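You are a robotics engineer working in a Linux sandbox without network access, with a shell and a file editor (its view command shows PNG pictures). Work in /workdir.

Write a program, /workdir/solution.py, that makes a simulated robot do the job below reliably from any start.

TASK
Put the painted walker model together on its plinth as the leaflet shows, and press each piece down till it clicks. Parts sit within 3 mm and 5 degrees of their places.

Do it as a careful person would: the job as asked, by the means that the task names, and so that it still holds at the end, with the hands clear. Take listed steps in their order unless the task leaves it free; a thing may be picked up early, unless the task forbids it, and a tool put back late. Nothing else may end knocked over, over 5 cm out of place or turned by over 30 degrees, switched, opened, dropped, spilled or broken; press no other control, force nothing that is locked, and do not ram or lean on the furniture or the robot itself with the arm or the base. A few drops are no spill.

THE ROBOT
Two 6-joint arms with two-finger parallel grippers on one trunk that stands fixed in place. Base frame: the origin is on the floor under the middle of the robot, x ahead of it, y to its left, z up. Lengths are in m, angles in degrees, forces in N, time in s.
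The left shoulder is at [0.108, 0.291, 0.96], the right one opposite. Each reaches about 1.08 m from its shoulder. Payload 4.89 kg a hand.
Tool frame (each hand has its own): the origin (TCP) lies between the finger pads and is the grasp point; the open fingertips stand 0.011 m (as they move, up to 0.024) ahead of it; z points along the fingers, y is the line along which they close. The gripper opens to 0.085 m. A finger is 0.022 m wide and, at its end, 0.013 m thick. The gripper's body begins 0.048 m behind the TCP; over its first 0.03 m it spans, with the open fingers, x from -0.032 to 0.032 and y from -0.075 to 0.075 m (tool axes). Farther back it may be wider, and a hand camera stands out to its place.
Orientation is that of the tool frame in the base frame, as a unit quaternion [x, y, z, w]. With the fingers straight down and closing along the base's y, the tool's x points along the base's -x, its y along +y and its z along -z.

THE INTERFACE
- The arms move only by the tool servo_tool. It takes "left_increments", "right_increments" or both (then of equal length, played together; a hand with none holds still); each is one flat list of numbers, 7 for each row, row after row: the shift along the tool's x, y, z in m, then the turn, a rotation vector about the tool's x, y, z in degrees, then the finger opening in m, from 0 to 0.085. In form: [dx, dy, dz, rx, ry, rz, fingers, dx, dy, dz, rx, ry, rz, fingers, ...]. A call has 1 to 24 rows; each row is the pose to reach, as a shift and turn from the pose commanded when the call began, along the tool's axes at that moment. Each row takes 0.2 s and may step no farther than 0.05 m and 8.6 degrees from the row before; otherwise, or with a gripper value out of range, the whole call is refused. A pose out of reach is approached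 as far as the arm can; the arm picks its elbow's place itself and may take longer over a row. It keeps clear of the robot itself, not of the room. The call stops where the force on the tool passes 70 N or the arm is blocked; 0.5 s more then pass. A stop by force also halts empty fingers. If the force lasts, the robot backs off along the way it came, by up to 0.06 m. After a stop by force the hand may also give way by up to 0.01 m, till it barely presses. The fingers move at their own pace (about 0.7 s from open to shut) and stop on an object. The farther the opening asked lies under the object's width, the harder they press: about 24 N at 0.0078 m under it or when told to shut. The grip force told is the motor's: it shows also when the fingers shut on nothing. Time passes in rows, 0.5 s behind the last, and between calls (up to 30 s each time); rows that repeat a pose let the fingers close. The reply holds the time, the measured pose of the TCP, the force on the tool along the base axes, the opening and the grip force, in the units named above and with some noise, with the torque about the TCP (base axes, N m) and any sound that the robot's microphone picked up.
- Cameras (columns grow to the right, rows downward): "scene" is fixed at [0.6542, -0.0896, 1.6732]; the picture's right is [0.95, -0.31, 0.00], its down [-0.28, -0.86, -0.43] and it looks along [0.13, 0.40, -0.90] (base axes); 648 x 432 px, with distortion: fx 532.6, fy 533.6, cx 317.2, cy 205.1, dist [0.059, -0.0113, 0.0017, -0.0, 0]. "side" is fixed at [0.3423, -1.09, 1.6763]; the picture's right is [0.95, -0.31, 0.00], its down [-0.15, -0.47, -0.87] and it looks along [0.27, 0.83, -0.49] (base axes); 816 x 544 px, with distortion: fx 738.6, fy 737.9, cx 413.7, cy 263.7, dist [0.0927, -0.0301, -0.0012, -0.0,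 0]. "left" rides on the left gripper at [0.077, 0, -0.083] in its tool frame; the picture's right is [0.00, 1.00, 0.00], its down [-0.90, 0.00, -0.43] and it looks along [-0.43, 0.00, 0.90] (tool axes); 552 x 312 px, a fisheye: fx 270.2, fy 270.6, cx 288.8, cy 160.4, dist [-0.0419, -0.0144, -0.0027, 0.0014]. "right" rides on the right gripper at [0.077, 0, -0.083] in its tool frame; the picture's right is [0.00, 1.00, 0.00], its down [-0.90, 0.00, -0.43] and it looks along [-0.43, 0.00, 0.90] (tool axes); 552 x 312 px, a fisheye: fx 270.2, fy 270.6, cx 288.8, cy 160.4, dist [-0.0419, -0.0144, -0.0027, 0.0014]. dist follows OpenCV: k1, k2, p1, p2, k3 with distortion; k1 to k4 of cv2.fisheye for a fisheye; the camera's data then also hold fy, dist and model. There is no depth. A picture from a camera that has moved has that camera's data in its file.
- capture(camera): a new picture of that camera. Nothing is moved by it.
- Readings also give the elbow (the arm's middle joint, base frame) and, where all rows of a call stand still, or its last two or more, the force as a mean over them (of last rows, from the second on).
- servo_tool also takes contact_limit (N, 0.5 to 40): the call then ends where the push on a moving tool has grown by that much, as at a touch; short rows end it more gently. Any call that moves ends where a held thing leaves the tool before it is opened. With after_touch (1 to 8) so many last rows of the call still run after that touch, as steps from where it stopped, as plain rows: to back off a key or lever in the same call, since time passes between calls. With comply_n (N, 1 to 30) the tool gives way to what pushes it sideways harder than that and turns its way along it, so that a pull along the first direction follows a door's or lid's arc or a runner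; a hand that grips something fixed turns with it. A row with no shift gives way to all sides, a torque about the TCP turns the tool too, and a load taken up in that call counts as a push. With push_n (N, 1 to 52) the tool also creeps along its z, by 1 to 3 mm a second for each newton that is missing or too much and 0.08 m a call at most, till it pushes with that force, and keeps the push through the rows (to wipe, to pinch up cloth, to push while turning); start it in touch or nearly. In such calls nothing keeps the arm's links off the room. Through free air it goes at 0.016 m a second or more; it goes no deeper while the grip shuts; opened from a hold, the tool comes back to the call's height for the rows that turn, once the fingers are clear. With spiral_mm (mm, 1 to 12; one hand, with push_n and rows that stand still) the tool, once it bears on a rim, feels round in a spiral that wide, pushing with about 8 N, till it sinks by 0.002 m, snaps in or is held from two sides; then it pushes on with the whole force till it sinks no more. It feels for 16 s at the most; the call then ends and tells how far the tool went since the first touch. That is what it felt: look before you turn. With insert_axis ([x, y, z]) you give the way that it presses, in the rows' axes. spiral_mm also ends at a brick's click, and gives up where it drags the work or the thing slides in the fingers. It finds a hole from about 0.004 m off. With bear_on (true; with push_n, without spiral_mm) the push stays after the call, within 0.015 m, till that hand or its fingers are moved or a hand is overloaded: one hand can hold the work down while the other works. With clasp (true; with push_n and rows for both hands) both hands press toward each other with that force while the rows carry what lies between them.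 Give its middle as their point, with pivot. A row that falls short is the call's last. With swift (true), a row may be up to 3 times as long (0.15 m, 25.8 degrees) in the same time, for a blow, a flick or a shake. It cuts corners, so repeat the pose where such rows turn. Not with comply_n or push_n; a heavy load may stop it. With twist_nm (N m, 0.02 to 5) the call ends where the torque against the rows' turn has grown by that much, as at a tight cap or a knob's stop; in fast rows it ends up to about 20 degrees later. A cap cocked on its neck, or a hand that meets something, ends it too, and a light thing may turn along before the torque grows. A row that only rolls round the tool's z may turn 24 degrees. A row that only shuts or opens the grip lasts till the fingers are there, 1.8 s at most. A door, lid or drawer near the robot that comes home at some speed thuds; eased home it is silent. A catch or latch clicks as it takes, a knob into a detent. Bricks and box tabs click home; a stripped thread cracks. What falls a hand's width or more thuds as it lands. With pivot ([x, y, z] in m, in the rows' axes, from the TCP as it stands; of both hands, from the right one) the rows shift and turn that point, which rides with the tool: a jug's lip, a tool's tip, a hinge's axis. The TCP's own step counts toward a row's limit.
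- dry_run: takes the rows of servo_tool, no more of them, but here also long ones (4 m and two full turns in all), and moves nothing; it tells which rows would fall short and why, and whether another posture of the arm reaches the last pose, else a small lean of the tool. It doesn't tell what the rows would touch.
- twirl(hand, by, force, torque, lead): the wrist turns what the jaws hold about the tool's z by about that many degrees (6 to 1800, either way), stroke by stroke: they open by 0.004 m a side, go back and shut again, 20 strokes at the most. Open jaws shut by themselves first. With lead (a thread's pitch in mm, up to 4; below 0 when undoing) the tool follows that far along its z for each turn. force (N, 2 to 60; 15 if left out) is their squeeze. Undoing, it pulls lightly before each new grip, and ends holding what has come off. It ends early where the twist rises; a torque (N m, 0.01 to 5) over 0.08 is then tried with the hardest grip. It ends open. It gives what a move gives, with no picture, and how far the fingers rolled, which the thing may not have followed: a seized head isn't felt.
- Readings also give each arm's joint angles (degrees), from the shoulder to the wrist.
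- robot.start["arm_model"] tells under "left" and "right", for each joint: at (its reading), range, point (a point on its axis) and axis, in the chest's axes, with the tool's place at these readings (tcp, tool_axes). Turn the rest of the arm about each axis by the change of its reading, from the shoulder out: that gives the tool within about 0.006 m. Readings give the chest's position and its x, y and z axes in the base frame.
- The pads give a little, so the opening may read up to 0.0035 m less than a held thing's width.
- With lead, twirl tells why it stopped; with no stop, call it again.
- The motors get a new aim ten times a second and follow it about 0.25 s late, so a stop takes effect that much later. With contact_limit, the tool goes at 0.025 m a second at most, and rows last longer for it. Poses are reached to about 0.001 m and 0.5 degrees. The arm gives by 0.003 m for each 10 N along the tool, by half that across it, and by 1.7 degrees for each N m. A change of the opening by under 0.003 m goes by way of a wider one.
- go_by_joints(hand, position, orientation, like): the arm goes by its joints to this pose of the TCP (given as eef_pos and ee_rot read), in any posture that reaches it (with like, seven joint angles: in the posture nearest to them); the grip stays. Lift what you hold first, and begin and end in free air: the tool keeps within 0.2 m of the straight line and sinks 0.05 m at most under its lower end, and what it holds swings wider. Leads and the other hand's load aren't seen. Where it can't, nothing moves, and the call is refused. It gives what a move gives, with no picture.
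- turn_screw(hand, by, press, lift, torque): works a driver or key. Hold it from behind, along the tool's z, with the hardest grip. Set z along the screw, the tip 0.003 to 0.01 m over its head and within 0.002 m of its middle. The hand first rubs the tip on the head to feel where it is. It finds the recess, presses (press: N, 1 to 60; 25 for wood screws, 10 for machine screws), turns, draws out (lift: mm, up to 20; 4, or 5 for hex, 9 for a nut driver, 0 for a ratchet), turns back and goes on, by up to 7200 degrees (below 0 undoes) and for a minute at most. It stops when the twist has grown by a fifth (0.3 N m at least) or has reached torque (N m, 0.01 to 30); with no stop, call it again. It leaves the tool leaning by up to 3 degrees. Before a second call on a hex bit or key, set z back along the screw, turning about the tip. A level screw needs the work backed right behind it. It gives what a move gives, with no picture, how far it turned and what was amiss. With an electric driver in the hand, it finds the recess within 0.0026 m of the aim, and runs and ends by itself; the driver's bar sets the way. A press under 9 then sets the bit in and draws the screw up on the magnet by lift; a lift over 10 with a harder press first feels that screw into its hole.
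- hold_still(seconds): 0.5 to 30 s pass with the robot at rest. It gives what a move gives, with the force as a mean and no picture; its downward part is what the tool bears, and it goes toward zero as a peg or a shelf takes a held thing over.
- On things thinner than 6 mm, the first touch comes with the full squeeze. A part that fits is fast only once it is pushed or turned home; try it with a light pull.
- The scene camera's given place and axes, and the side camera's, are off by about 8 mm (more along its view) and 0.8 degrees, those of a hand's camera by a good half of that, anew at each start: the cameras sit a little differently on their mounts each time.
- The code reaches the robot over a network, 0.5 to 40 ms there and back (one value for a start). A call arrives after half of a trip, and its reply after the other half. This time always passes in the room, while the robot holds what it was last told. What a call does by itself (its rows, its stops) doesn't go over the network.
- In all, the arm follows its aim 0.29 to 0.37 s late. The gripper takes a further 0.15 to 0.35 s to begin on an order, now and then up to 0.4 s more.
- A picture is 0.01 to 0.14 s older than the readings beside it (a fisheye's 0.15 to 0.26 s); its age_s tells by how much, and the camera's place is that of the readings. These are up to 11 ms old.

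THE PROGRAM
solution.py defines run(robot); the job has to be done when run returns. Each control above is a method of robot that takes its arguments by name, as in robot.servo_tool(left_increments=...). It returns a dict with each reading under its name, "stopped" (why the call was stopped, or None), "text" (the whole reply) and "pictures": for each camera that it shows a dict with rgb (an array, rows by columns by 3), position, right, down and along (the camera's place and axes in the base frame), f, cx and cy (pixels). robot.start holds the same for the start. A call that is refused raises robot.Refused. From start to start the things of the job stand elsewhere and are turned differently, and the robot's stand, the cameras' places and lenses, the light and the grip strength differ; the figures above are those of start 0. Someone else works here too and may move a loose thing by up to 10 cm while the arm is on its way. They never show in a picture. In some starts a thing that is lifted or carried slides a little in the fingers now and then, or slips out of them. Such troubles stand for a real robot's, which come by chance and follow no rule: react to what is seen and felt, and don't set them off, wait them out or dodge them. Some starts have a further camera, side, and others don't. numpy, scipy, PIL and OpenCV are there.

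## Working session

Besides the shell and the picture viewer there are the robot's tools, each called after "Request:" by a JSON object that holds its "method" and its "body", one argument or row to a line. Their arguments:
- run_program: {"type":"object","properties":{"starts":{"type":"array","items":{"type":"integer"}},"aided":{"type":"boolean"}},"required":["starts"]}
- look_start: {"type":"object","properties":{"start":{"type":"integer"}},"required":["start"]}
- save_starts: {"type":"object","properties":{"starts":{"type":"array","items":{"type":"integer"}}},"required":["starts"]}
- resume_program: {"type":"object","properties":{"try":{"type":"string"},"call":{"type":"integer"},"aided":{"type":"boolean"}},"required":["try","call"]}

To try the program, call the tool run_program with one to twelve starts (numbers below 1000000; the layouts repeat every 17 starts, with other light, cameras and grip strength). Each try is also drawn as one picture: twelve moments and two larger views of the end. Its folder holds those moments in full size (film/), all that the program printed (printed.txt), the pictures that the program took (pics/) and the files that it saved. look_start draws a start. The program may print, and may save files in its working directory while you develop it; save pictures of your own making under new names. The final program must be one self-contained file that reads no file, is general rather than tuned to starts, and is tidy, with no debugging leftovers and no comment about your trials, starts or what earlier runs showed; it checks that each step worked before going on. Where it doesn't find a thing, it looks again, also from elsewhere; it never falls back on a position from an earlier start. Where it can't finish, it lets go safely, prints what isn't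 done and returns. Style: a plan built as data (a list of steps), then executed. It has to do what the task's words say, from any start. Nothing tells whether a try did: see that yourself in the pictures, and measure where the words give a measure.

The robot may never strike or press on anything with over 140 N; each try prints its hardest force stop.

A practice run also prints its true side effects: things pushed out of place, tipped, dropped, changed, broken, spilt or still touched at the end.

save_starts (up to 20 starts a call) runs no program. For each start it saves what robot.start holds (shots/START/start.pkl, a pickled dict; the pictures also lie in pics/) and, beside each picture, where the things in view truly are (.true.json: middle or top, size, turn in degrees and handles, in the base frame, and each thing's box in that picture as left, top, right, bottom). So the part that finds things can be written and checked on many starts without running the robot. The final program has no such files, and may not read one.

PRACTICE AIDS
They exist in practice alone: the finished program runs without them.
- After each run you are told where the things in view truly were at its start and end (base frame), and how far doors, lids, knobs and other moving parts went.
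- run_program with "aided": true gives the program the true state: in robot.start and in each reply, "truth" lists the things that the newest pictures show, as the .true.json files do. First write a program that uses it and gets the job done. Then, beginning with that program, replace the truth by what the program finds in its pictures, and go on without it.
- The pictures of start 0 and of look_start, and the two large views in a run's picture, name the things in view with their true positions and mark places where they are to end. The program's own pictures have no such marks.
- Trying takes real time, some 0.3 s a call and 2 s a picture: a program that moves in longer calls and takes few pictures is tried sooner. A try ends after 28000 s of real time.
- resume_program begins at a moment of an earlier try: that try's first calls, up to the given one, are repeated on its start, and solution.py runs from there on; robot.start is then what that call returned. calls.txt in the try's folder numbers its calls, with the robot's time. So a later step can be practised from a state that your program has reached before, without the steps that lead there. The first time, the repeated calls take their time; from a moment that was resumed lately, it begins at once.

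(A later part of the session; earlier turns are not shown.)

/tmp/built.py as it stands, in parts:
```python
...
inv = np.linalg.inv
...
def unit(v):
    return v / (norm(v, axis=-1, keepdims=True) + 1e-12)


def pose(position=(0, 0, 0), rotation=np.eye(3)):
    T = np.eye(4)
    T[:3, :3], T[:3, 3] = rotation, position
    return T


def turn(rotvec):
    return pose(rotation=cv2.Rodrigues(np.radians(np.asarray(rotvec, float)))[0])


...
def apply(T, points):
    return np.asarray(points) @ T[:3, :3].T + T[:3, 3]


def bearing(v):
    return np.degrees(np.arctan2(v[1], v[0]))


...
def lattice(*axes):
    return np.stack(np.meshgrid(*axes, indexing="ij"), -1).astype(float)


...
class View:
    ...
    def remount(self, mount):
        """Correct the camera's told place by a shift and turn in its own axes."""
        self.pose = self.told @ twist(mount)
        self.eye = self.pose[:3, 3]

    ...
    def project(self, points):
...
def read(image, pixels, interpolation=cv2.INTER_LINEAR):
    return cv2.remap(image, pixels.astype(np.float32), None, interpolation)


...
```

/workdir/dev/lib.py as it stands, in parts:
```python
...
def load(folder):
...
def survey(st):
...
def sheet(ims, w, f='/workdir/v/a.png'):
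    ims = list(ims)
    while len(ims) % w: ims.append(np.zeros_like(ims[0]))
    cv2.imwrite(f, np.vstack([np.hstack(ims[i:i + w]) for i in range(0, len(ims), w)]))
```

```bash
cd /workdir; cat src/50_view.py src/60_find.py
```

```text
# --------------------------------------------------------------------------------------
# Pictures
# --------------------------------------------------------------------------------------

def camera_pose(picture):
    axes = Rotation.from_matrix(np.column_stack([picture[k] for k in ("right", "down", "along")]))
    return pose(1000 * np.asarray(picture["position"]), axes.as_matrix())


class View:
    """A picture and its camera. `hand` is the (shape, pose) of the fingers that show in it."""

    def __init__(self, picture, told=None, hand=None, balance=1):
        self.rgb, self.hand, self.balance = picture["rgb"], hand, balance
        self.focal = np.array([picture["f"], picture["fy"]])
        self.centre = np.array([picture["cx"], picture["cy"]])
        self.dist = np.asarray(picture["dist"], float)
        self.fisheye = picture["model"] == "fisheye"
        self.told = camera_pose(picture) if told is None else told
        self.remount(np.zeros(6))

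    def remount(self, mount):
        """Correct the camera's told place by a shift and turn in its own axes."""
        self.pose = self.told @ twist(mount)
        self.eye = self.pose[:3, 3]

    def bend(self, t):
        k, t2 = self.dist, t * t
        return 1 + t2 * (k[0] + t2 * (k[1] + t2 * (k[2] + t2 * k[3])))

    def project(self, points):
        q = (points - self.eye) @ self.pose[:3, :3]
        if self.fisheye:
            r = np.hypot(q[..., 0], q[..., 1]) + 1e-9
            t = np.minimum(np.arctan2(r, q[..., 2]), 1.5)
            xy = q[..., :2] * (t * self.bend(t) / r)[..., None]
        else:
            k = self.dist
            a, b = np.moveaxis(np.clip(q[..., :2] / np.maximum(q[..., 2:], 1e-6), -1, 1), -1, 0)
            r2 = a * a + b * b
            g = 1 + r2 * (k[0] + r2 * (k[1] + r2 * k[4])) + 2 * (k[2] * b + k[3] * a)
            xy = np.stack([a * g + k[3] * r2, b * g + k[2] * r2], -1)
        return xy * self.focal + self.centre

    def on_level(self, pixels, z):
        """Where the rays through these pixels of a fisheye meet a level plane."""
        xy = (pixels - self.centre) / self.focal
        t = r = norm(xy, axis=-1, keepdims=True) + 1e-9
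        for _ in range(8):
            t = r / self.bend(t)
        rays = np.concatenate([xy * np.sin(t) / r, np.cos(t)], -1) @ self.pose[:3, :3].T
        return self.eye + rays * (z - self.eye[2]) / rays[..., 2:]

    @cached_property
    def smooth(self):
        return cv2.GaussianBlur((self.rgb * self.balance).astype(np.float32), (0, 0), 0.6)

    @cached_property
    def streaks(self):
        return streaks(self.smooth, 6)

    @cached_property
    def frame(self):
        """1 where the lens gives a picture."""
        mask = np.zeros(self.rgb.shape[:2], np.uint8)
        mask[3:-3, 3:-3] = 1
        if self.fisheye:
            rows, columns = np.indices(mask.shape)
            mask[np.hypot(columns - mask.shape[1] / 2, rows - mask.shape[0] / 2) > 0.47 * mask.shape[1]] = 0
        return mask

    @cached_property
    def free(self):
        """1 where the picture shows the room, and not the camera's own hand."""
        mask = self.frame.copy()
        if self.hand:
            shape, T = self.hand
            for _, rings in shape.solids:
                corners = apply(T, rings.reshape(-1, 3))
                pixels = self.project((corners[:, None] + corners).reshape(-1, 3) / 2)
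                cv2.fillConvexPoly(mask, cv2.convexHull(np.round(pixels).astype(np.int32)), 0)
        return cv2.erode(mask, np.ones((9, 9), np.uint8))

    def shows(self, points, others=()):
        """Which points lie in the picture, hidden neither by the hand nor by other (shape, pose)."""
        shown = read(self.frame, self.project(points)[None], cv2.INTER_NEAREST)[0] > 0
        rays = points - self.eye
        depth, ways = norm(rays, axis=1), unit(rays)
        for shape, T in [*others, *filter(None, [self.hand])]:
            near = shown & (norm(np.cross(ways, apply(T, shape.middle) - self.eye), axis=1) < shape.radius)
            if near.any():
                shown[near] = shape.cast(apply(inv(T), self.eye), ways[near] @ T[:3, :3])[0] > depth[near] - 1
        return shown


def read(image, pixels, interpolation=cv2.INTER_LINEAR):
    return cv2.remap(image, pixels.astype(np.float32), None, interpolation)


def calibrate(views, site, trusted=()):
    """Find how a hand's camera really sits on its mount: so that all its pictures, and the
    trusted ones of another camera, show the grains of the plinth's sand in the same places."""
    pitch, half = 0.5, 14
    grid = lattice(np.arange(-95, 95, pitch), np.arange(-85, 85, pitch), [SAND])[:, :, 0]
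    spots = [(round((x + 95) / pitch), round((y + 85) / pitch))
             for x in range(-54, 55, 12) for y in range(-42, 43, 12)
             if not (abs(x) > 40 and y < -20) and not (abs(x) < 36 and abs(y) < 14)]
    ground = apply(site, grid)
    everyone = [*trusted, *views]
    guess = np.zeros(7)
    for reach in (30, 6, 2):
        grains = []
        for view in views:
            view.remount(guess)
        for view in everyone:
            grey = read(view.smooth, view.project(ground + guess[6] * Z), cv2.INTER_CUBIC).mean(2)
            grains.append(cv2.GaussianBlur(grey, (0, 0), 1) - cv2.GaussianBlur(grey, (0, 0), 4))
        matches = []
        for (i, first), (j, second) in itertools.combinations(enumerate(everyone), 2):
            pairs = []
            for a, b in spots if second in views else ():
                wide = half + reach
                fit = cv2.matchTemplate(grains[j][a - wide:a + wide + 1, b - wide:b + wide + 1],
                                        grains[i][a - half:a + half + 1, b - half:b + half + 1], cv2.TM_CCOEFF_NORMED)
                _, best, _, (c, r) = cv2.minMaxLoc(fit)
                if best > 0.6 and 0 < min(c, r) and max(c, r) < 2 * reach:
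                    shift = r + summit(*fit[r - 1:r + 2, c]) - reach, c + summit(*fit[r, c - 1:c + 2]) - reach, 0
                    pairs.append(apply(site, grid[a, b] + pitch * np.array([(0, 0, 0), shift])) + guess[6] * Z)
            if pairs:
                here, there = np.array(pairs).transpose(1, 0, 2)
                matches.append((first, first.project(here), second, second.project(there)))
        if sum(len(match[1]) for match in matches) < 40:
            return None

        def misfit(six_and_level):
            for view in views:
                view.remount(six_and_level)
            z = ground[0, 0, 2] + six_and_level[6]
            gaps = [(one.on_level(p, z) - other.on_level(q, z))[:, :2].ravel() for one, p, other, q in matches]
            return np.r_[np.concatenate(gaps), six_and_level * (0.05, 0.05, 0.05, 0.4, 0.4, 0.4, 0.05)]

        guess = least_squares(misfit, guess, loss="cauchy", f_scale=1 if reach > 6 else 0.25).x
    for view in views:
        view.remount(guess)
    return guess


def summit(before, peak, after):
    """Where a parabola through three samples peaks, counted from the middle one."""
    return 0.5 * (before - after) / np.minimum(before - 2 * peak + after, -1e-9)


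def trace(view, points, ways, reach):
    """Look for an edge within `reach` pixels across each model edge. Gives the change of the
    pixel distance per mm that the point moves, that distance, and the edge's contrast."""
    pixels = view.project(points)
    per_mm = np.stack([view.project(points + 0.01 * axis) - pixels for axis in (X, Y, Z)], 1) / 0.01
    along = unit(np.einsum("ij,ijk->ik", ways, per_mm))
    across = along[:, ::-1] * (-1, 1)
    steps = np.arange(-reach - 1, reach + 1.01, 0.5)
    line = pixels[:, None] + steps[:, None] * across[:, None]
    profile = sum(read(view.smooth, line + k * along[:, None], cv2.INTER_CUBIC) for k in (-1, 0, 1)) / 3
    slope = norm(profile[:, 2:] - profile[:, :-2], axis=2)
    inner, steps = slope[:, 1:-1], steps[2:-2]
    peaks = (inner >= slope[:, 2:]) & (inner > slope[:, :-2])
    appeal = peaks * np.sqrt(inner) * np.exp(-0.5 * (steps / (0.6 * reach)) ** 2)
    best, each = appeal.argmax(1), np.arange(len(points))
    found = peaks[each, best]
    offset = steps[best] + 0.5 * summit(*(slope[each, best + k] for k in range(3)))
    return np.einsum("ijk,ik->ij", per_mm, across), np.where(found, offset, 0), found * inner[each, best]


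def edges_in(view, shape, T, others):
    points, ways, weights = shape.outline(apply(inv(T), view.eye))
    points = apply(T, points)
    shown = view.shows(points, others) if len(points) else []
    return points[shown], ways[shown] @ T[:3, :3].T, weights[shown]


def align(shape, T, views, others, doubt, pivot=None, reaches=(4, 3, 2.5, 2, 2)):
    """Move a shape from the pose T till its edges lie on those in the pictures. `doubt` tells
    how far it may be off in each shift and turn, in the axes of `pivot` (level, if not given)."""
    pivot = pose(apply(T, shape.middle)) if pivot is None else pivot
    stiffness, change = 1 / np.square(doubt), np.zeros(6)
    for reach in reaches:
        rows, offsets, weights = [np.zeros((0, 6))], [[]], [[]]
        for view in views:
            points, ways, weight = edges_in(view, shape, T, others)
            if len(points):
                gain, offset, contrast = trace(view, points, ways, reach)
                gain = gain @ pivot[:3, :3]
                rows.append(np.c_[gain, np.radians(np.cross(apply(inv(pivot), points), gain))])
                offsets.append(offset)
                weights.append(weight * np.minimum(contrast / 20, 1))
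        rows, offsets, weights = map(np.concatenate, (rows, offsets, weights))
        step = np.zeros(6)
        for slack in (0.5, 0.35, 0.25, 0.25):
            trust = weights / (1 + ((offsets - rows @ step) / (slack * reach)) ** 2)
            step = np.linalg.solve(rows.T @ (rows * trust[:, None]) + np.diag(stiffness),
                                   rows.T @ (trust * offsets) - stiffness * change)
        change += step
        T = pivot @ twist(step) @ inv(pivot) @ T
    return T


# --------------------------------------------------------------------------------------
# Finding things
# --------------------------------------------------------------------------------------

# Each paint: redness and its spread, yellowness and its spread, brightness when facing up.
PAINTS = {
    "sand": (18, 6, 35, 7, 150), "brown": (14, 9, 16, 11, 95), "clay": (37, 8, 45, 8, 105),
    "blue": (-19, 10, -42, 16, 145), "red": (88, 22, 53, 14, 105), "yellow": (20, 12, 76, 17, 185),
    "green": (-19, 7, 25, 8, 112), "cream": (8, 6, 22, 8, 205), "orange": (52, 16, 75, 16, 160),
    "cyan": (-25, 12, -17, 14, 150), "black": (2, 6, 2, 7, 76), "grille": (20, 10, 52, 20, 130),
    "iron": (-1, 6, 2, 7, 95), "steel": (2, 6, 4, 7, 160), "stud": (1, 6, 4, 7, 205),
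    "copper": (46, 12, 49, 13, 140), "white": (1, 5, 2, 6, 260), "brass": (19, 10, 55, 18, 125),
    "mat": (-2, 4, 0, 4, 195), "wood": (16, 4, 31, 5, 150),
}


def tones(rgb):
    """Redness, yellowness and log brightness."""
    r, g, b = np.moveaxis(rgb, -1, 0)
    light = (r + g + b) / 3
    return 100 * (r - g) / (light + 20), 100 * ((r + g) / 2 - b) / (light + 20), np.log(light + 1)


def likeness(tone, paint, facing_up):
    """From 0 to 1: how much these tones look like the paint, on a top (1) or on a side (0)."""
    red, red_spread, yellow, yellow_spread, light = PAINTS[paint]
    shade = np.abs(tone[2] - np.log(light * (0.55 + 0.45 * facing_up), dtype=np.float32))
    return np.exp(-0.5 * (((tone[0] - red) / red_spread) ** 2 + ((tone[1] - yellow) / yellow_spread) ** 2
                          + (np.maximum(shade - 0.15, 0) / 0.3) ** 2))


def streaks(image, faint):
    """Cosine and sine of twice the direction in which the image changes; near 0 where it is faint."""
    dx, dy = (cv2.Sobel(image, -1, *order, scale=1 / 8) for order in ((1, 0), (0, 1)))
    xx, yy, xy = (cv2.transform(product, np.ones((1, 3))) for product in (dx * dx, dy * dy, dx * dy))
    return np.dstack([xx - yy, 2 * xy]) / (xx + yy + faint ** 2)[..., None]


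def rate(shape, T, views, others):
    """From 0 to 1: how well the pictures show this shape's edges and paints at the pose T."""
    edges, colours = np.zeros(2), {}
    for view in views:
        points, ways, weights = edges_in(view, shape, T, others)
        if not len(points):
            continue
        sharpness = (200 / norm(apply(T, shape.middle) - view.eye)) ** 2
        pixels = view.project(points)
        u, v = unit(view.project(points + 0.1 * ways) - pixels).T
        response = (read(view.streaks, pixels[None])[0] * np.c_[v * v - u * u, -2 * u * v]).sum(1)
        edges += sharpness * np.array([weights @ response, weights.sum()])

        points, faces = shape.skin(apply(inv(T), view.eye), max(2, shape.radius / 16))
        shown = view.shows(apply(T, points), others)
        if shown.any():
            tone = np.array(tones(read(view.smooth, view.project(apply(T, points[shown]))[None])[0]))
            paints, up = shape.paints[faces[shown]], np.clip(shape.normals[faces[shown]] @ T[2, :3], 0, 1)
            for paint in set(paints):
                own = paints == paint
                sums = np.array([likeness(tone[:, own], paint, up[own]).sum(), own.sum()])
                colours[paint] = colours.get(paint, 0) + sharpness * sums
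    if not colours:
        return 0.0
    matched, area = np.array(list(colours.values())).T
    return float(np.sqrt(max(edges[0] / edges[1], 0) * np.average(matched / area, weights=np.sqrt(area))))


class Overview:
    """Pictures merged on level slices over a stretch of the table, to search it densely."""

    def __init__(self, views, middle, half_size, pitch=2.0):
        self.views, self.pitch, self.slices = views, pitch, {}
        self.grid = lattice(*(np.arange(-half, half, pitch) for half in half_size), [0])[:, :, 0] + middle

    def slice(self, level):
        """For the slice at this height: the merged streaks, and the cells, shares and tones of
        the samples that the views give of it. Near and steep views count the most."""
        if level not in self.slices:
            images, weights = [], []
            for view in self.views:
                pixels, rays = view.project(self.grid + level * Z), view.eye - self.grid - level * Z
                quality = rays[..., 2] / np.einsum("...i,...i", rays, rays)
                weights.append(read(view.free, pixels, cv2.INTER_NEAREST) * quality * quality * quality)
                images.append(read(view.smooth, pixels))
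            shares = (np.array(weights) / (sum(weights) + 1e-15)).astype(np.float32)
            merged = sum(share[..., None] * streaks(image, 8) for share, image in zip(shares, images))
            counts = shares > 0.08
            cells = (np.flatnonzero(counts) % shares[0].size).astype(np.int32)
            self.slices[level] = merged, cells, shares[counts], tones(np.array(images)[counts])
        return self.slices[level]

    def paint(self, level, paint, facing_up):
        merged, cells, shares, tone = self.slice(level)
        sums = np.bincount(cells, shares * likeness(tone, paint, facing_up), merged.size // 2)
        return sums.astype(np.float32).reshape(merged.shape[:2])

    def guesses(self, shape, rest, turns, count):
        """The likeliest poses of a shape that lies as `rest` says, turned by up to `turns` degrees."""
        (spots, paints, ups), (marks, ways) = template(shape, rest)
        rim = int(2 * shape.radius / self.pitch)

        def padded(image):
            return cv2.copyMakeBorder(image, rim, rim, rim, rim, cv2.BORDER_CONSTANT)

        def shifted(image, point):
            a, b = rim + np.round(point[:2] / self.pitch).astype(int)
            return image[a:a + self.grid.shape[0], b:b + self.grid.shape[1]]

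        keys = [(4 * round(spot[2] / 4), paint, up) for spot, paint, up in zip(spots, paints, ups)]
        paint_maps = {key: padded(self.paint(*key)) for key in set(keys)}
        levels = [4 * round(mark[2] / 4) for mark in marks]
        edge_maps = {level: cv2.split(padded(self.slice(level)[0])) for level in set(levels)}
        yaws = np.arange(0, max(turns, 1), min(15, 150 * self.pitch / shape.radius))
        scores = []
        for yaw in yaws:
            R = turn(yaw * Z)
            colour = sum(shifted(paint_maps[key], spot) for key, spot in zip(keys, apply(R, spots)))
            edge = sum(shifted(edge_maps[level][0], mark) * float(u * u - v * v)
                       - shifted(edge_maps[level][1], mark) * float(2 * u * v)
                       for level, mark, (u, v, _) in zip(levels, apply(R, marks), apply(R, ways)))
            scores.append(colour * np.maximum(edge, 0) / (len(spots) * len(marks)))
        scores, found = np.array(scores), []
        while len(found) < count and scores.max() > 0:
            k, a, b = np.unravel_index(scores.argmax(), scores.shape)
            found.append((scores[k, a, b], pose(self.grid[a, b]) @ turn(yaws[k] * Z) @ rest.pose))
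            gap = np.abs(yaws - yaws[k])
            scores[np.minimum(gap, turns - gap) < 35, max(a - 6, 0):a + 7, max(b - 6, 0):b + 7] = 0
        return found


@dataclass(frozen=True, eq=False)
class Rest:
    """One way in which a shape can lie on a table at z = 0."""
    pose: np.ndarray


@cache
def template(shape, rest):
    """Some points on a lying shape's paints and on its edges, as they show from above."""
    lying = Shape([moved(rest.pose, solid) for solid in shape.solids])
    eyes = lying.middle + 400 * np.array([Z] + [apply(turn(a * Z), (0.5, 0, 0.87)) for a in range(15, 360, 60)])
    spots, faces = map(np.concatenate, zip(*(lying.skin(eye, lying.radius / 14) for eye in eyes)))
    _, paint, amount = np.unique(lying.paints[faces], return_inverse=True, return_counts=True)
    order = np.argsort(paint, kind="stable")
    i = order[spread(amount[paint[order]] ** -0.3, 48)]
    marks, ways, weights = lying.outline(lying.middle + 2000 * Z)
    j = spread(weights, 48)
    return ((spots[i], lying.paints[faces[i]], (lying.normals[faces[i], 2] > 0.7).astype(int)),
            (marks[j], unit(ways[j] * (1, 1, 0))))


def spread(weights, count):
    """So many indices, evenly spread by weight."""
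    return np.searchsorted(np.cumsum(weights), (np.arange(count) + 0.5) / count * weights.sum())
```

```bash
cd /workdir; cat dev/lib.py dev/rec_tail.py dev/t_find.py; cat /tmp/survey.py
```

```text
import glob, pickle, os, sys, time, json
_src = ''.join(open(f).read() for f in sorted(glob.glob('/workdir/src/[0-9]*.py')))
open('/tmp/built.py', 'w').write(_src)
sys.path.insert(0, '/tmp')
from built import *
np.set_printoptions(precision=2, suppress=True, linewidth=200)
def load(folder):
    log = pickle.load(open(folder + '/log.pkl', 'rb'))
    files = sorted(glob.glob(folder + '/pics/*.png'), key=lambda f: int(os.path.basename(f).split('_')[0]))
    rest = [f for f in files if not os.path.basename(f).startswith('000_')]
    for name, kw, o in log:
        for cam, p in o.get('pictures', {}).items():
            f = f'{folder}/pics/000_{cam}.png' if name == 'start' else rest.pop(0)
            assert cam in f, (cam, f)
            p['file'] = f
    return log
def pic(p):
    if 'rgb' not in p: p['rgb'] = np.ascontiguousarray(cv2.imread(p['file'])[..., ::-1])
    return p
def tool_of(o, side): return pose(1000 * np.array(o[side + '_eef_pos']), Rotation.from_quat(o[side + '_ee_rot']).as_matrix())
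def survey(st):
    log = load(f'/workdir/runs/{"008" if st < 12 else "009"}_start{st}')
    V = []; last = None
    for name, kw, o in log:
        if name == 'capture':
            cam = kw['camera']; p = pic(o['pictures'][cam])
            if cam == 'scene': V.append(View(p)); continue
            M = inv(tool_of(log[0][2], cam)) @ camera_pose(log[0][2]['pictures'][cam])
            tool = pose(tool_of(last, cam)[:3, 3], (camera_pose(p) @ inv(M))[:3, :3])
            V.append(View(p, tool @ M, (gripper(85), tool)))
        else: last = o
    return log[0][2], V[0], V[1:]
NAMES = {'walker plinth': (plinth(), 0), 'red leg': (leg('red'), 3), 'yellow leg': (leg('yellow'), 3), 'hip block': (hip(), 0), 'green torso': (torso(), .3),
  'cream cockpit': (cockpit(), -.6), 'black engine': (engine(), 0), 'copper exhaust pipe': (pipe(), 0), 'drill arm': (arm(-1), 21.6), 'claw arm': (arm(1), 21.3),
  'red shoulder dome': (dome('red'), 0), 'yellow shoulder dome': (dome('yellow'), 0), 'white signal pod': (pod(), 0), 'radar dish': (dish(), 0)}
SH = {k: Shape(v[0]) for k, v in NAMES.items()}
def true_things(truth):
    return [(t['name'], pose(1000 * np.array(t['centre']) * [1, 1, 0] + 740 * Z) @ turn(t['yaw'] * Z) @ pose(NAMES[t['name']][1] * Y)) for t in truth if t['name'] in NAMES]
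def draw(v, things, k=2, mask=False, col=(255, 0, 255)):
    im = cv2.resize(v.rgb[..., ::-1], None, fx=k, fy=k, interpolation=cv2.INTER_CUBIC)
    if mask:
        m = cv2.resize(v.free, None, fx=k, fy=k, interpolation=cv2.INTER_NEAREST) == 0
        im[m] = im[m] * 0.7 + (60, 30, 0)
    for s, T in things:
        P = edges_in(v, s, T, [t for t in things if t[1] is not T])[0]
        for u in (v.project(P) + .5) * k - .5 if len(P) else []: cv2.circle(im, tuple((u * 8).round().astype(int)), 6, col, -1, cv2.LINE_AA, 3)
    return im
def sheet(ims, w, f='/workdir/v/a.png'):
    ims = list(ims)
    while len(ims) % w: ims.append(np.zeros_like(ims[0]))
    cv2.imwrite(f, np.vstack([np.hstack(ims[i:i + w]) for i in range(0, len(ims), w)]))


class _Rec:
    def __init__(s, robot):
        s._r = robot; s.start = robot.start; s.Refused = robot.Refused; s.log = [('start', {}, s._slim(robot.start))]
    def _slim(s, o):
        o = dict(o)
        if 'pictures' in o: o['pictures'] = {k: {a: b for a, b in v.items() if a != 'rgb'} for k, v in o['pictures'].items()}
        return o
    def __getattr__(s, name):
        def f(**kw):
            try: o = getattr(s._r, name)(**kw)
            except s.Refused as e:
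                s.log.append((name, kw, {'refused': str(e)})); raise
            s.log.append((name, kw, s._slim(o))); return o
        return f
_run = run
def run(robot):
    import pickle, traceback
    r = _Rec(robot)
    try: _run(r)
    except Exception: traceback.print_exc(); print(traceback.format_exc())
    pickle.dump(r.log, open('log.pkl', 'wb'))
from lib import *
from multiprocessing import Pool
D=pickle.load(open('survey_fit.pkl','rb'))
UP=Rest(np.eye(4))
def sym(n): return 0 if n.split()[-1] in ('pipe','dome','dish') else 180 if n.split()[-1] in('block','engine','pod') else 360
def f(st):
    m,F,told,g=D[st];s0,sc,V=survey(st);out=[];t0=time.time()
    for v in V: v.remount(m);v.balance=g
    P=F[0][1];ov=Overview(V,apply(P,[-40,90,0]),(330,380) if st!=13 else (380,380))
    for n in list(SH)[1:]:
        G=ov.guesses(SH[n],UP,sym(n),10);R=[]
        for s,T in G:
            vs=sorted([v for v in V if v.shows(apply(T,[SH[n].middle]))[0]],key=lambda v:norm(v.eye-T[:3,3]))[:4]
            T=align(SH[n],T,vs,[],(4,4,.01,.01,.01,8 if sym(n) else .01))
            d=min((norm(T[:3,3]-U[:3,3]),abs((bearing((inv(U)@T)[:3,0])+sym(n)/2)%sym(n)-sym(n)/2) if sym(n) else 0) for a,U in F if a==n)
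            R.append((s,rate(SH[n],T,vs,[]),d[0]<3 and d[1]<8,d[0],T))
        out.append((n,R))
    print(st,round(time.time()-t0),end='; ',flush=True)
    return st,out
if __name__=='__main__':
    O=dict(Pool(2).map(f,[int(a) for a in sys.argv[1:]] or range(17)));pickle.dump(O,open('find.pkl','wb'));print()
    for i,n in enumerate(list(SH)[1:]):
        R=[O[st][i][1] for st in O]
        tr=[max([r[1] for r in x if r[2]],default=0) for x in R]
        rank=[min([k for k,r in enumerate(x) if r[2]],default=99) for x in R]
        near=[max([r[1] for r in x if not r[2] and r[3]<25],default=0) for x in R]
        far=[max([r[1] for r in x if not r[2] and r[3]>=25],default=0) for x in R]
        print('%-20s'%n,'rank',max(rank),'true %.2f %.2f'%(min(tr),np.median(tr)),'near %.2f margin %.2f'%(max(near),min(np.subtract(tr,near))),'far %.2f margin %.2f'%(max(far),min(np.subtract(tr,far))))
DOWN = turn(180 * Y)
LENS = np.array([77., 0, -83]); LENS_SLANT = 25.5
def solve_arm(side, T):
    sg = 1 if side == 'left' else -1
    W = T[:3, 3] - 242 * T[:3, 2] - [60, 420 * sg, 960]
    q = np.arctan2(W[1], W[0]) + sg * np.arcsin(134 / np.hypot(W[0], W[1]))
    n = np.array([-np.sin(q), np.cos(q), 0]); a = unit(np.cross(T[:3, 2], n))
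    return 817 - norm(W - 100 * a + sg * 134 * n), np.degrees(np.arctan2(a @ T[:3, 1], -a @ T[:3, 0]))
class Arm:
    def __init__(s, robot, side): s.r = robot; s.side = side; s.read(robot.start); s.g = 85; s.sh = np.array([60, 420 if side == 'left' else -420, 960.])
    def read(s, o):
        s.o = o; s.T = pose(1000 * np.array(o[s.side + '_eef_pos']), Rotation.from_quat(o[s.side + '_ee_rot']).as_matrix())
    def move(s, *goals, hold=0):
        W = []; A = s.T
        for B in goals:
            roll = solve_arm(s.side, B)[1] - solve_arm(s.side, A)[1]
            rv = untwist(inv(A) @ B @ turn(-roll * Z))[3:]; d = B[:3, 3] - A[:3, 3]
            n = int(np.ceil(max(norm(d) / 44, norm(rv + roll * Z) / 8, 1)))
            W += [pose(d * k / n) @ A @ turn(rv * k / n) @ turn(roll * k / n * Z) for k in range(1, n + 1)]; A = B
        W += [A] * hold; base = s.T
        while W:
            ch, W = W[:22], W[22:]
            rows = [np.r_[untwist(inv(base) @ T) * [.001, .001, .001, 1, 1, 1], s.g / 1000] for T in ch]
            s.read(s.r.servo_tool(**{s.side + '_increments': np.ravel(rows).tolist()})); base = ch[-1]
            if s.o['stopped']: print('STOP', s.o['stopped']); return
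    def vantage(s, point, distance, heading, slant):
        R = turn((bearing(point - s.sh) + heading) * Z) @ turn((LENS_SLANT - slant) * Y) @ DOWN
        axis = turn(-LENS_SLANT * Y)[:3, 2]
        return pose(point) @ R @ pose(-LENS - distance * axis)
def run(robot):
    pl = [t for t in robot.start['truth'] if t['name'] == 'walker plinth'][0]
    P = pose(1000 * np.array(pl['centre']) * [1, 1, 0] + 761 * Z) @ turn(pl['yaw'] * Z)
    side, other = ('left', 'right') if P[1, 3] > 0 else ('right', 'left')
    a, b = Arm(robot, side), Arm(robot, other)
    b.move(pose([450, 1.07 * b.sh[1], 1100]) @ DOWN)
    robot.capture(camera='scene')
    for heading, slant, d in [(0, 5, 220), (-50, 45, 190), (-100, 25, 220), (-150, 5, 190), (50, 25, 190), (100, 10, 220), (150, 35, 190)]:
        for sl in (slant, 25, 10, 0, -10):
            T = a.vantage(P[:3, 3], d, heading, sl)
            if solve_arm(side, T)[0] > 15: break
        a.move(T, hold=2); robot.capture(camera=side)
    for x, y in [(-230, 30), (-230, 210), (-40, 230), (150, 210), (150, 30), (-40, 80)]:
        for sl in (15, 25, 35, 45, 55):
            T = a.vantage(apply(P, [x, y, 0]), 260, 0, sl)
            if solve_arm(side, T)[0] > 15: break
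        a.move(T, hold=2); robot.capture(camera=side)
```

View /workdir/start0/pics/000_scene.png

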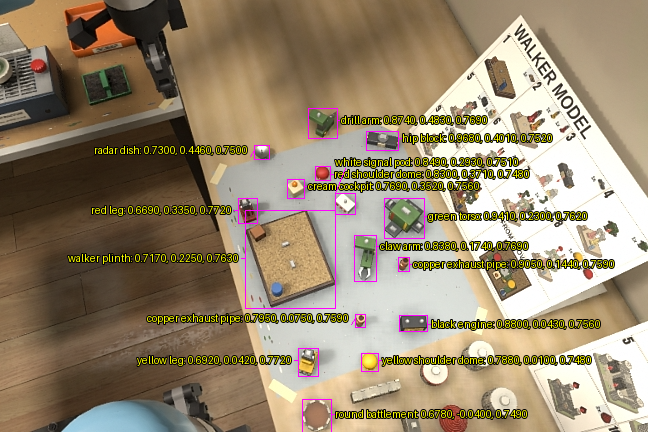

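```bash
cd /workdir; ls shots/0 shots/0/pics; python3 -c "
import json
d=json.load(open('shots/0/pics/000_scene.true.json'))
print(type(d))
for t in (d if isinstance(d,list) else d.get('things',d)): print(t)
" | cut -c1-330; ls runs/008_start0 runs/008_start0/pics; cat runs/008_start0/calls.txt | head -5
```

```text
shots/0:
pics
start.pkl

shots/0/pics:
000_left.json
000_left.png
000_left.true.json
000_right.json
000_right.png
000_right.true.json
000_scene.json
000_scene.png
000_scene.true.json
000_side.json
000_side.png
000_side.true.json
<class 'dict'>
{'name': 'walker plinth', 'centre': [0.717, 0.225, 0.763], 'size': [0.15, 0.12, 0.047], 'yaw': -89.0, 'tilt': 0, 'foot_top_z': [0.74, 0.787], 'box': [245, 210, 335, 308]}
{'name': 'red leg', 'centre': [0.669, 0.335, 0.772], 'size': [0.024, 0.035, 0.065], 'yaw': -179.0, 'tilt': 0, 'foot_top_z': [0.74, 0.805], 'box': [238, 198, 257, 223]}
{'name': 'yellow leg', 'centre': [0.692, 0.042, 0.772], 'size': [0.024, 0.035, 0.065], 'yaw': -37.0, 'tilt': 0, 'foot_top_z': [0.74, 0.805], 'box': [298, 348, 318, 376]}
{'name': 'hip block', 'centre': [0.968, 0.401, 0.752], 'size': [0.06, 0.022, 0.025], 'yaw': -32.0, 'tilt': 0, 'foot_top_z': [0.74, 0.765], 'box': [366, 131, 398, 150]}
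{'name': 'green torso', 'centre': [0.941, 0.23, 0.762], 'size': [0.082, 0.079, 0.045], 'yaw': -62.0, 'tilt': 0, 'foot_top_z': [0.74, 0.785], 'box': [384, 198, 424, 238]}
{'name': 'cream cockpit', 'centre': [0.769, 0.352, 0.756], 'size': [0.025, 0.025, 0.032], 'yaw': -165.0, 'tilt': 0, 'foot_top_z': [0.74, 0.772], 'box': [287, 179, 304, 198]}
{'name': 'black engine', 'centre': [0.88, 0.043, 0.756], 'size': [0.042, 0.021, 0.033], 'yaw': 163.0, 'tilt': 0, 'foot_top_z': [0.74, 0.773], 'box': [399, 315, 427, 331]}
{'name': 'copper exhaust pipe', 'centre': [0.795, 0.075, 0.759], 'size': [0.014, 0.014, 0.038], 'yaw': 160.0, 'tilt': 0, 'foot_top_z': [0.74, 0.778], 'box': [355, 314, 365, 327]}
{'name': 'copper exhaust pipe', 'centre': [0.905, 0.144, 0.759], 'size': [0.014, 0.014, 0.038], 'yaw': -112.0, 'tilt': 0, 'foot_top_z': [0.74, 0.778], 'box': [398, 257, 409, 271]}
{'name': 'drill arm', 'centre': [0.874, 0.483, 0.769], 'size': [0.037, 0.067, 0.059], 'yaw': 127.0, 'tilt': 0, 'foot_top_z': [0.74, 0.799], 'box': [308, 108, 337, 138]}
{'name': 'red shoulder dome', 'centre': [0.83, 0.371, 0.748], 'size': [0.028, 0.028, 0.016], 'yaw': -166.0, 'tilt': 0, 'foot_top_z': [0.74, 0.756], 'box': [315, 166, 330, 180]}
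{'name': 'claw arm', 'centre': [0.838, 0.174, 0.769], 'size': [0.038, 0.065, 0.059], 'yaw': -31.0, 'tilt': 0, 'foot_top_z': [0.74, 0.799], 'box': [354, 235, 376, 281]}
{'name': 'yellow shoulder dome', 'centre': [0.788, 0.01, 0.748], 'size': [0.028, 0.028, 0.016], 'yaw': 114.0, 'tilt': 0, 'foot_top_z': [0.74, 0.756], 'box': [361, 353, 378, 371]}
{'name': 'white signal pod', 'centre': [0.849, 0.293, 0.751], 'size': [0.034, 0.022, 0.023], 'yaw': -62.0, 'tilt': 0, 'foot_top_z': [0.74, 0.763], 'box': [335, 193, 355, 214]}
{'name': 'radar dish', 'centre': [0.73, 0.446, 0.75], 'size': [0.028, 0.028, 0.02], 'yaw': -137.0, 'tilt': 0, 'foot_top_z': [0.74, 0.76], 'box': [254, 145, 269, 159]}
{'name': 'round battlement', 'centre': [0.678, -0.04, 0.749], 'size': [0.045, 0.045, 0.019], 'yaw': -90.0, 'tilt': 0, 'foot_top_z': [0.74, 0.759], 'box': [302, 399, 331, 432]}
runs/008_start0:
calls.txt
film
film.png
log.pkl
pics
printed.txt
solution.py

runs/008_start0/pics:
000_left.json
000_left.png
000_right.json
000_right.png
000_scene.json
000_scene.png
000_side.json
000_side.png
002_scene.json
002_scene.png
004_left.json
004_left.png
007_left.json
007_left.png
009_left.json
009_left.png
012_left.json
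012_left.png
016_left.json
016_left.png
018_left.json
018_left.png
021_left.json
021_left.png
023_left.json
023_left.png
026_left.json
026_left.png
028_left.json
028_left.png
030_left.json
030_left.png
033_left.json
033_left.png
035_left.json
035_left.png
1 2.5 s servo_tool
2 2.6 s capture
3 5.3 s servo_tool
4 5.3 s capture
5 8.2 s servo_tool
```

```bash
cd /workdir/dev; cat leaf.py | head -40; python3 - <<'E'
import json,glob,pickle
names={}
for st in range(17):
    for f in glob.glob(f'/workdir/shots/{st}/pics/*.true.json'):
        d=json.load(open(f))
        for t in d['things']:
            names.setdefault(t['name'],{})[st]=t
for n,v in names.items():
    t=list(v.values())[0]
    print(n,len(v),t['size'],t['tilt'])
for n,v in names.items():
    if 'leaf' in n:
        for st,t in list(v.items())[:4]: print(st,t)
E
```

```text
from cam import *
import sys
P=pickle.load(open('../runs/003_start0/leaf.pkl','rb'))
up=np.array([0.155,0,0.254]);up/=np.linalg.norm(up)
def rect(c,y0,y1,v0,v1,s=0.00012):
    ys=np.arange(y0,y1,-s);vs=np.arange(v1,v0,-s)
    Y,V=np.meshgrid(ys,vs)
    W=np.stack([1.04+V*up[0],Y,0.753+V*up[2]],-1)
    uv=proj(c,W).reshape(Y.shape+(2,)).astype(np.float32)
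    im=cv2.remap(c['rgb'],uv[...,0],uv[...,1],cv2.INTER_CUBIC)
    im=np.clip((im/255.)**0.7*255,0,255).astype(np.uint8)
    return im[...,::-1]
cv2.imwrite('../v/a.png',np.hstack([rect(P[1],0.28,0.17,0,0.095),rect(P[3],0.14,0.02,0,0.095)]))
walker plinth 17 [0.15, 0.12, 0.047] 0
red leg 17 [0.024, 0.035, 0.065] 0
yellow leg 17 [0.024, 0.035, 0.065] 0
hip block 17 [0.06, 0.022, 0.025] 0
green torso 17 [0.082, 0.079, 0.045] 0
cream cockpit 17 [0.025, 0.025, 0.032] 0
black engine 17 [0.042, 0.021, 0.033] 0
copper exhaust pipe 17 [0.014, 0.014, 0.038] 0
drill arm 17 [0.037, 0.067, 0.059] 0
red shoulder dome 17 [0.028, 0.028, 0.016] 0
claw arm 17 [0.038, 0.065, 0.059] 0
yellow shoulder dome 17 [0.028, 0.028, 0.016] 0
white signal pod 17 [0.034, 0.022, 0.023] 0
radar dish 17 [0.028, 0.028, 0.02] 0
round battlement 12 [0.045, 0.045, 0.019] 0
portcullis 3 [0.039, 0.004, 0.047] 0
red thumb nut 2 [0.026, 0.026, 0.016] 0
```

```bash
cd /workdir/dev; cat > /tmp/a.py <<'E'
import sys; sys.path.insert(0,'/workdir/dev')
from lib import *
D=pickle.load(open('/workdir/dev/survey_fit.pkl','rb'))
ims=[]
for st in range(17):
    s0,sc,V=survey(st)
    ims.append(cv2.resize(sc.rgb[...,::-1],None,fx=.6,fy=.6,interpolation=cv2.INTER_AREA))
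    cv2.putText(ims[-1],str(st),(5,20),0,.7,(0,0,255),2)
sheet(ims,5)
E
OMP_NUM_THREADS=1 python3 /tmp/a.py
```

```text
(no output)
```

View /workdir/v/a.png

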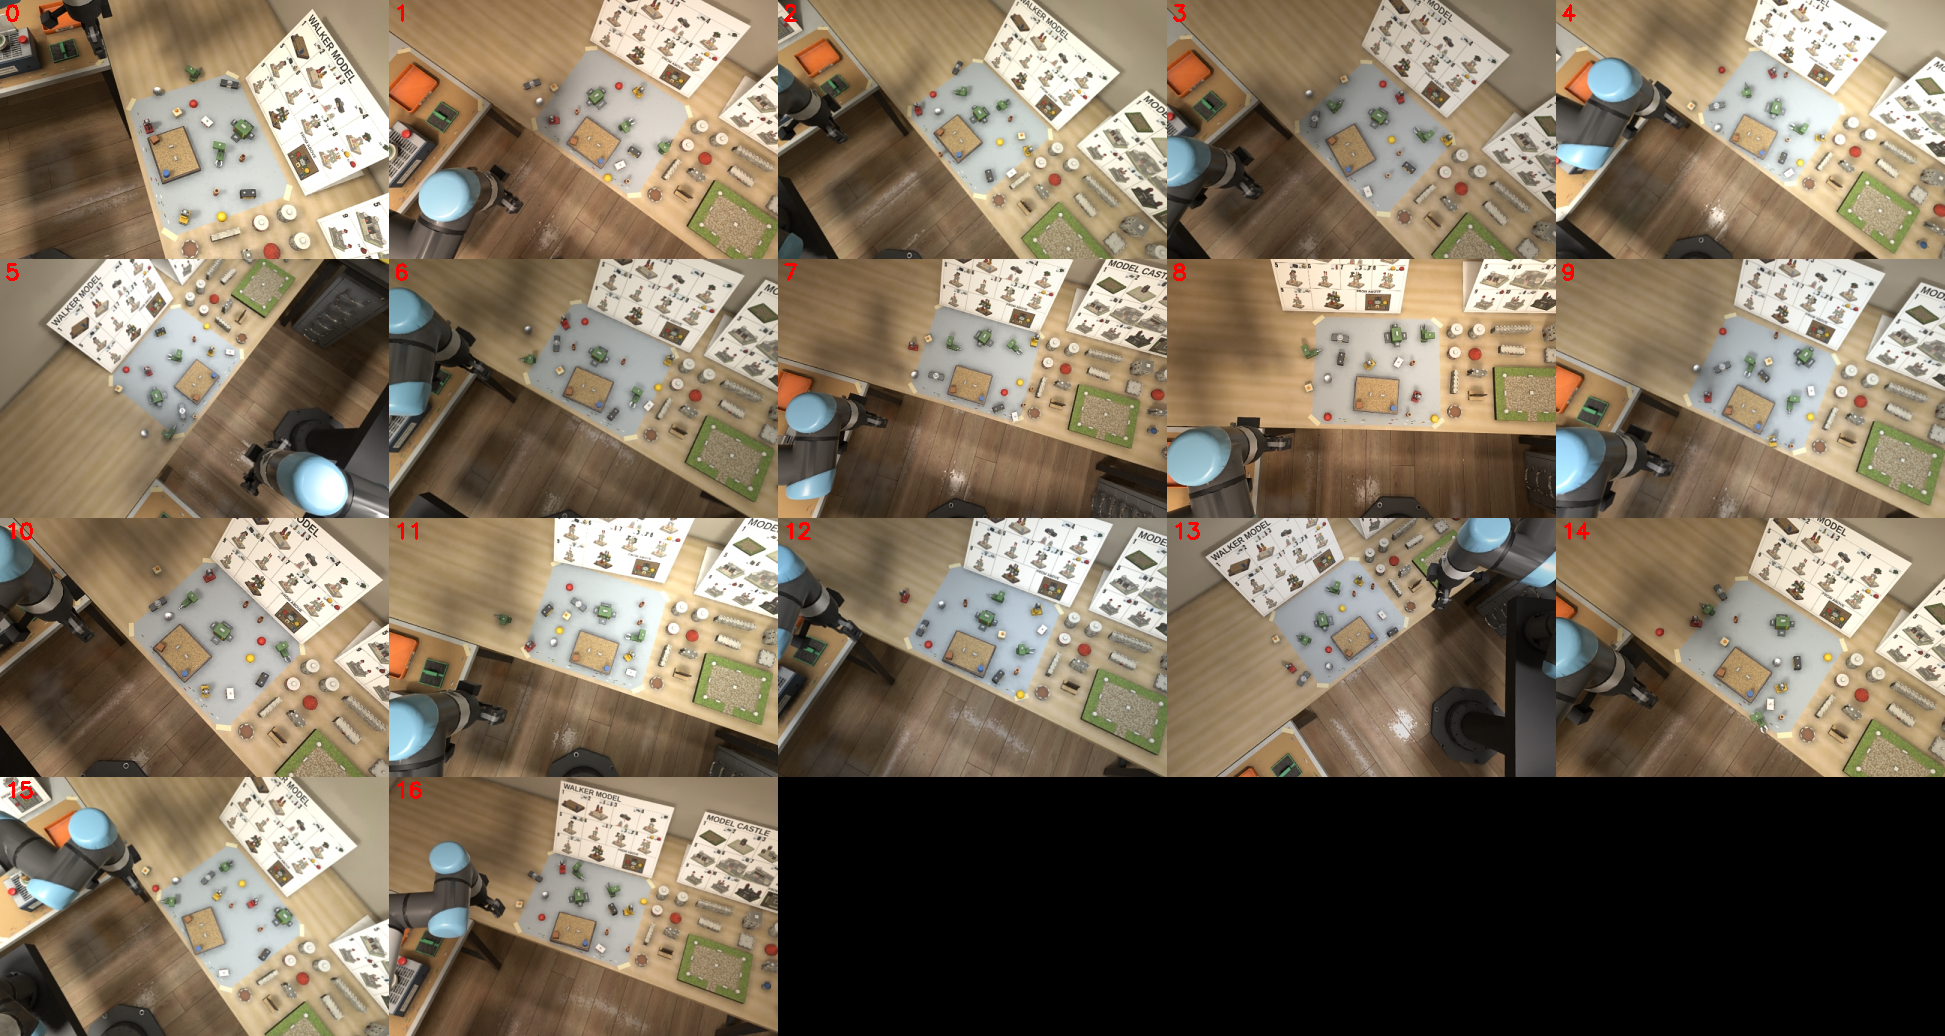

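```bash
cd /workdir/dev; cat > /tmp/a.py <<'E'
import sys; sys.path.insert(0,'/workdir/dev')
from lib import *
D=pickle.load(open('/workdir/dev/survey_fit.pkl','rb'))
def views(st):
    m,F,told,g=D[st];s0,sc,V=survey(st)
    for v in V: v.remount(m);v.balance=g
    sc.told=told;sc.remount(np.zeros(6))
    return sc,V,F
up=unit(np.array([0,0.155,0.254]))
def grid(T,p,m=0):
    a=np.arange(-210-m,210+m,p);b=np.arange(320+m,-20-m,-p)
    G=lattice(b,a)
    return apply(T,G[...,1:2]*X+G[...,0:1]*up)
def rect(V,G):
    W=[];I=[]
    for v in V:
        px=v.project(G);r=v.eye-G;n=np.cross(G[0,1]-G[0,0],G[0,0]-G[1,0]);n=unit(n)
        q=np.maximum(r@n,0)/(r*r).sum(-1)**1.5*v.focal[0]**2
        W.append(read(v.free,px,cv2.INTER_NEAREST)*q**4);I.append(read(v.smooth,px))
    W=np.array(W);W/=W.sum(0)+1e-20
    return (W[...,None]*np.array(I)).sum(0).astype(np.float32)
sc,V,F=views(0)
T0=pose((1040,200,753))@turn(-90*Z)
ref=rect(V,grid(T0,.5))
refs=rect([sc],grid(T0,.5))
sheet([np.clip(ref[...,::-1],0,255).astype(np.uint8),np.clip(refs[...,::-1],0,255).astype(np.uint8)],2)
E
OMP_NUM_THREADS=1 python3 /tmp/a.py
```

```text
(no output)
```

View /workdir/v/a.png

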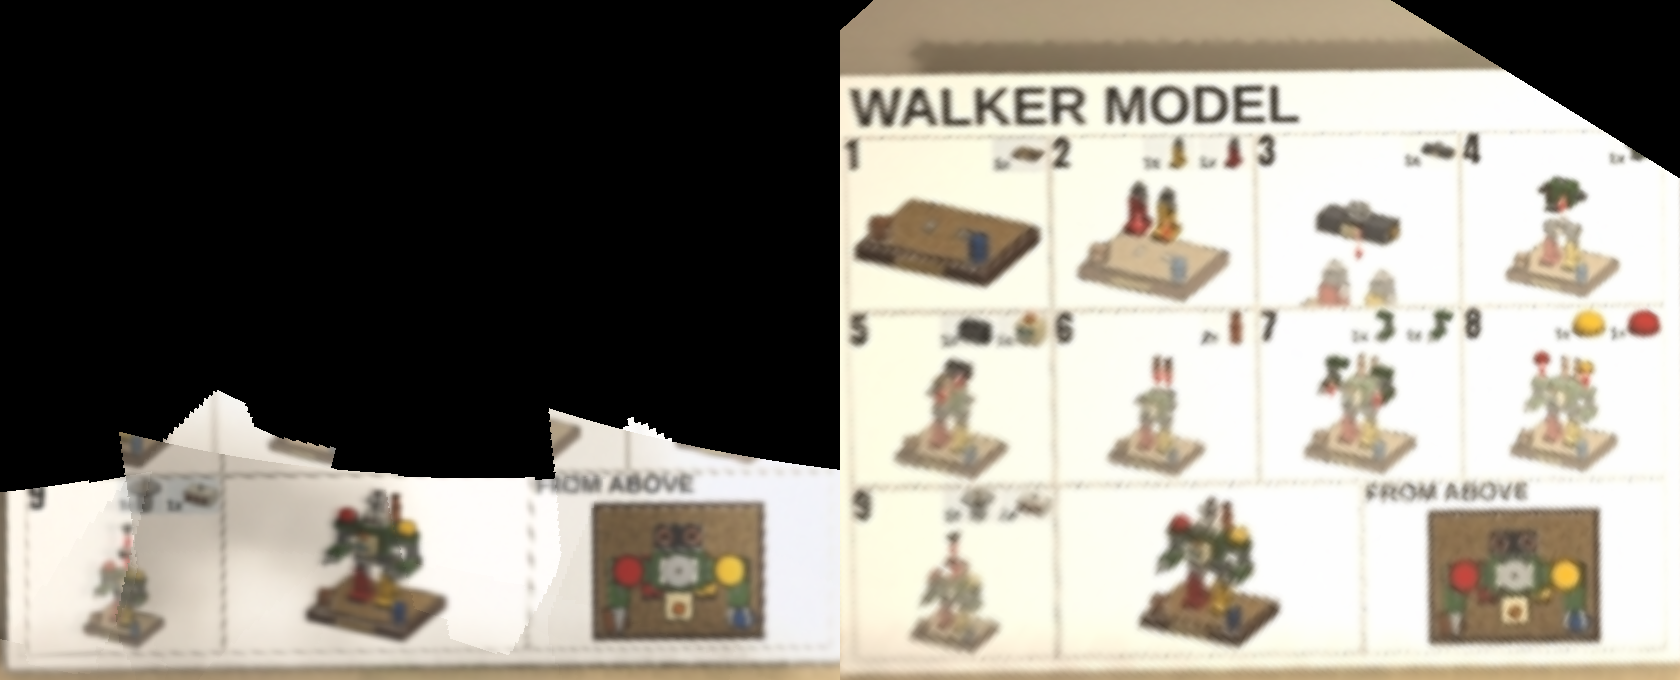

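```bash
cd /workdir/dev; python3 - <<'E'
s=open('/tmp/a.py').read()
s=s[:s.index('sc,V,F=views(0)')]
s+='''
sc,V,F=views(0)
T0=pose((1040,200,753))@turn(-90*Z)
def G(T,p,x0=-70,x1=185,v0=-5,v1=85):
    L=lattice(np.arange(v1,v0,-p),np.arange(x0,x1,p));return apply(T,L[...,1:2]*X+L[...,0:1]*up)
ref=rect(V,G(T0,2)).mean(2)
P0=F[0][1];rel=inv(pose(P0[:3,3])@turn(-90*Z))@T0
ims=[];out={}
for st in range(17):
    sc,V,F=views(st);P=F[0][1];best=(-1,)
    def sco(T,views):
        im=rect(views,G(T,2,-230,345,-15,95)).mean(2)
        r=cv2.matchTemplate(im,ref,cv2.TM_CCOEFF_NORMED)[3:8];_,b,_,(c,_)=cv2.minMaxLoc(r);return b,T@pose((2*(c-80),0,0))
    for yaw in range(-16,17,4):
        for dy in range(-50,51,10):
            best=max(best,sco(P@turn(yaw*Z)@rel@pose((0,dy,0)),[sc]),key=lambda b:b[0])
    for k in (2,1,.5):
        T=best[1];best=(-1,)
        for yaw in(-1,0,1):
            for dy in (-3,0,3): best=max(best,sco(T@pose((60,0,0))@turn(k*yaw*Z)@pose((-60,k*dy,0)),V[7:]),key=lambda b:b[0])
    T=best[1];out[st]=T;R=inv(P)@T
    print(st,round(best[0],2),R[:3,3],round(bearing(R[:3,0]),1),'base yaw',round(bearing(T[:3,0]),1),T[:3,3])
    ims.append(np.clip(rect(V,G(T,.6))[...,::-1],0,255).astype(np.uint8))
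pickle.dump(out,open('/workdir/dev/leaflets.pkl','wb'))
sheet(ims,4)
'''
open('/tmp/b.py','w').write(s)
E
OMP_NUM_THREADS=1 timeout 550 python3 /tmp/b.py
```

```text
0 0.99 [ 32.52 322.07  12.37] -1.5 base yaw -90.1 [1039.21  200.09  753.  ]
1 0.91 [-31.95 321.22  12.37] 2.0 base yaw -88.8 [1075.19  303.35  753.11]
2 0.88 [  8.45 317.02  12.37] 2.5 base yaw -87.6 [1028.95  266.09  752.93]
3 0.66 [-134.62  304.79   12.37] 15.5 base yaw -90.0 [1040.73  338.1   753.22]
4 0.88 [-15.23 320.99  12.37] -5.5 base yaw -88.2 [1114.98  234.93  753.48]
5 0.9 [ 20.43 317.02  12.37] 1.0 base yaw -89.1 [1078.95  253.67  753.1 ]
6 0.51 [ 73.62 298.64  12.37] -3.5 base yaw -87.5 [1016.25  229.68  753.15]
7 0.87 [ -9.43 288.18  12.37] -1.5 base yaw -91.6 [1100.18  183.69  752.81]
8 0.87 [-150.55  297.35   12.37] 3.5 base yaw -90.2 [1033.93  306.91  752.68]
9 0.77 [-23.13 336.98  12.37] 3.5 base yaw -89.4 [1083.66  282.25  753.12]
10 0.77 [ 26.6  308.07  12.37] 0.0 base yaw -90.8 [1011.24  183.6   753.24]
11 0.71 [-48.98 309.98  12.37] 5.0 base yaw -85.9 [1023.06  244.65  753.12]
12 0.87 [ 46.61 314.62  12.37] -1.0 base yaw -88.6 [1109.94  144.08  753.14]
13 0.88 [-35.66 312.04  12.37] 0.5 base yaw -134.6 [1014.01 -504.83  753.46]
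14 0.6 [  4.6  323.57  12.37] 0.0 base yaw -90.0 [1035.43  219.63  753.1 ]
15 0.69 [-217.44  295.11   12.37] 16.5 base yaw -89.5 [1038.73  353.12  752.95]
16 0.64 [ 24.69 319.12  12.37] -1.0 base yaw -86.9 [1014.29  278.46  752.76]
```

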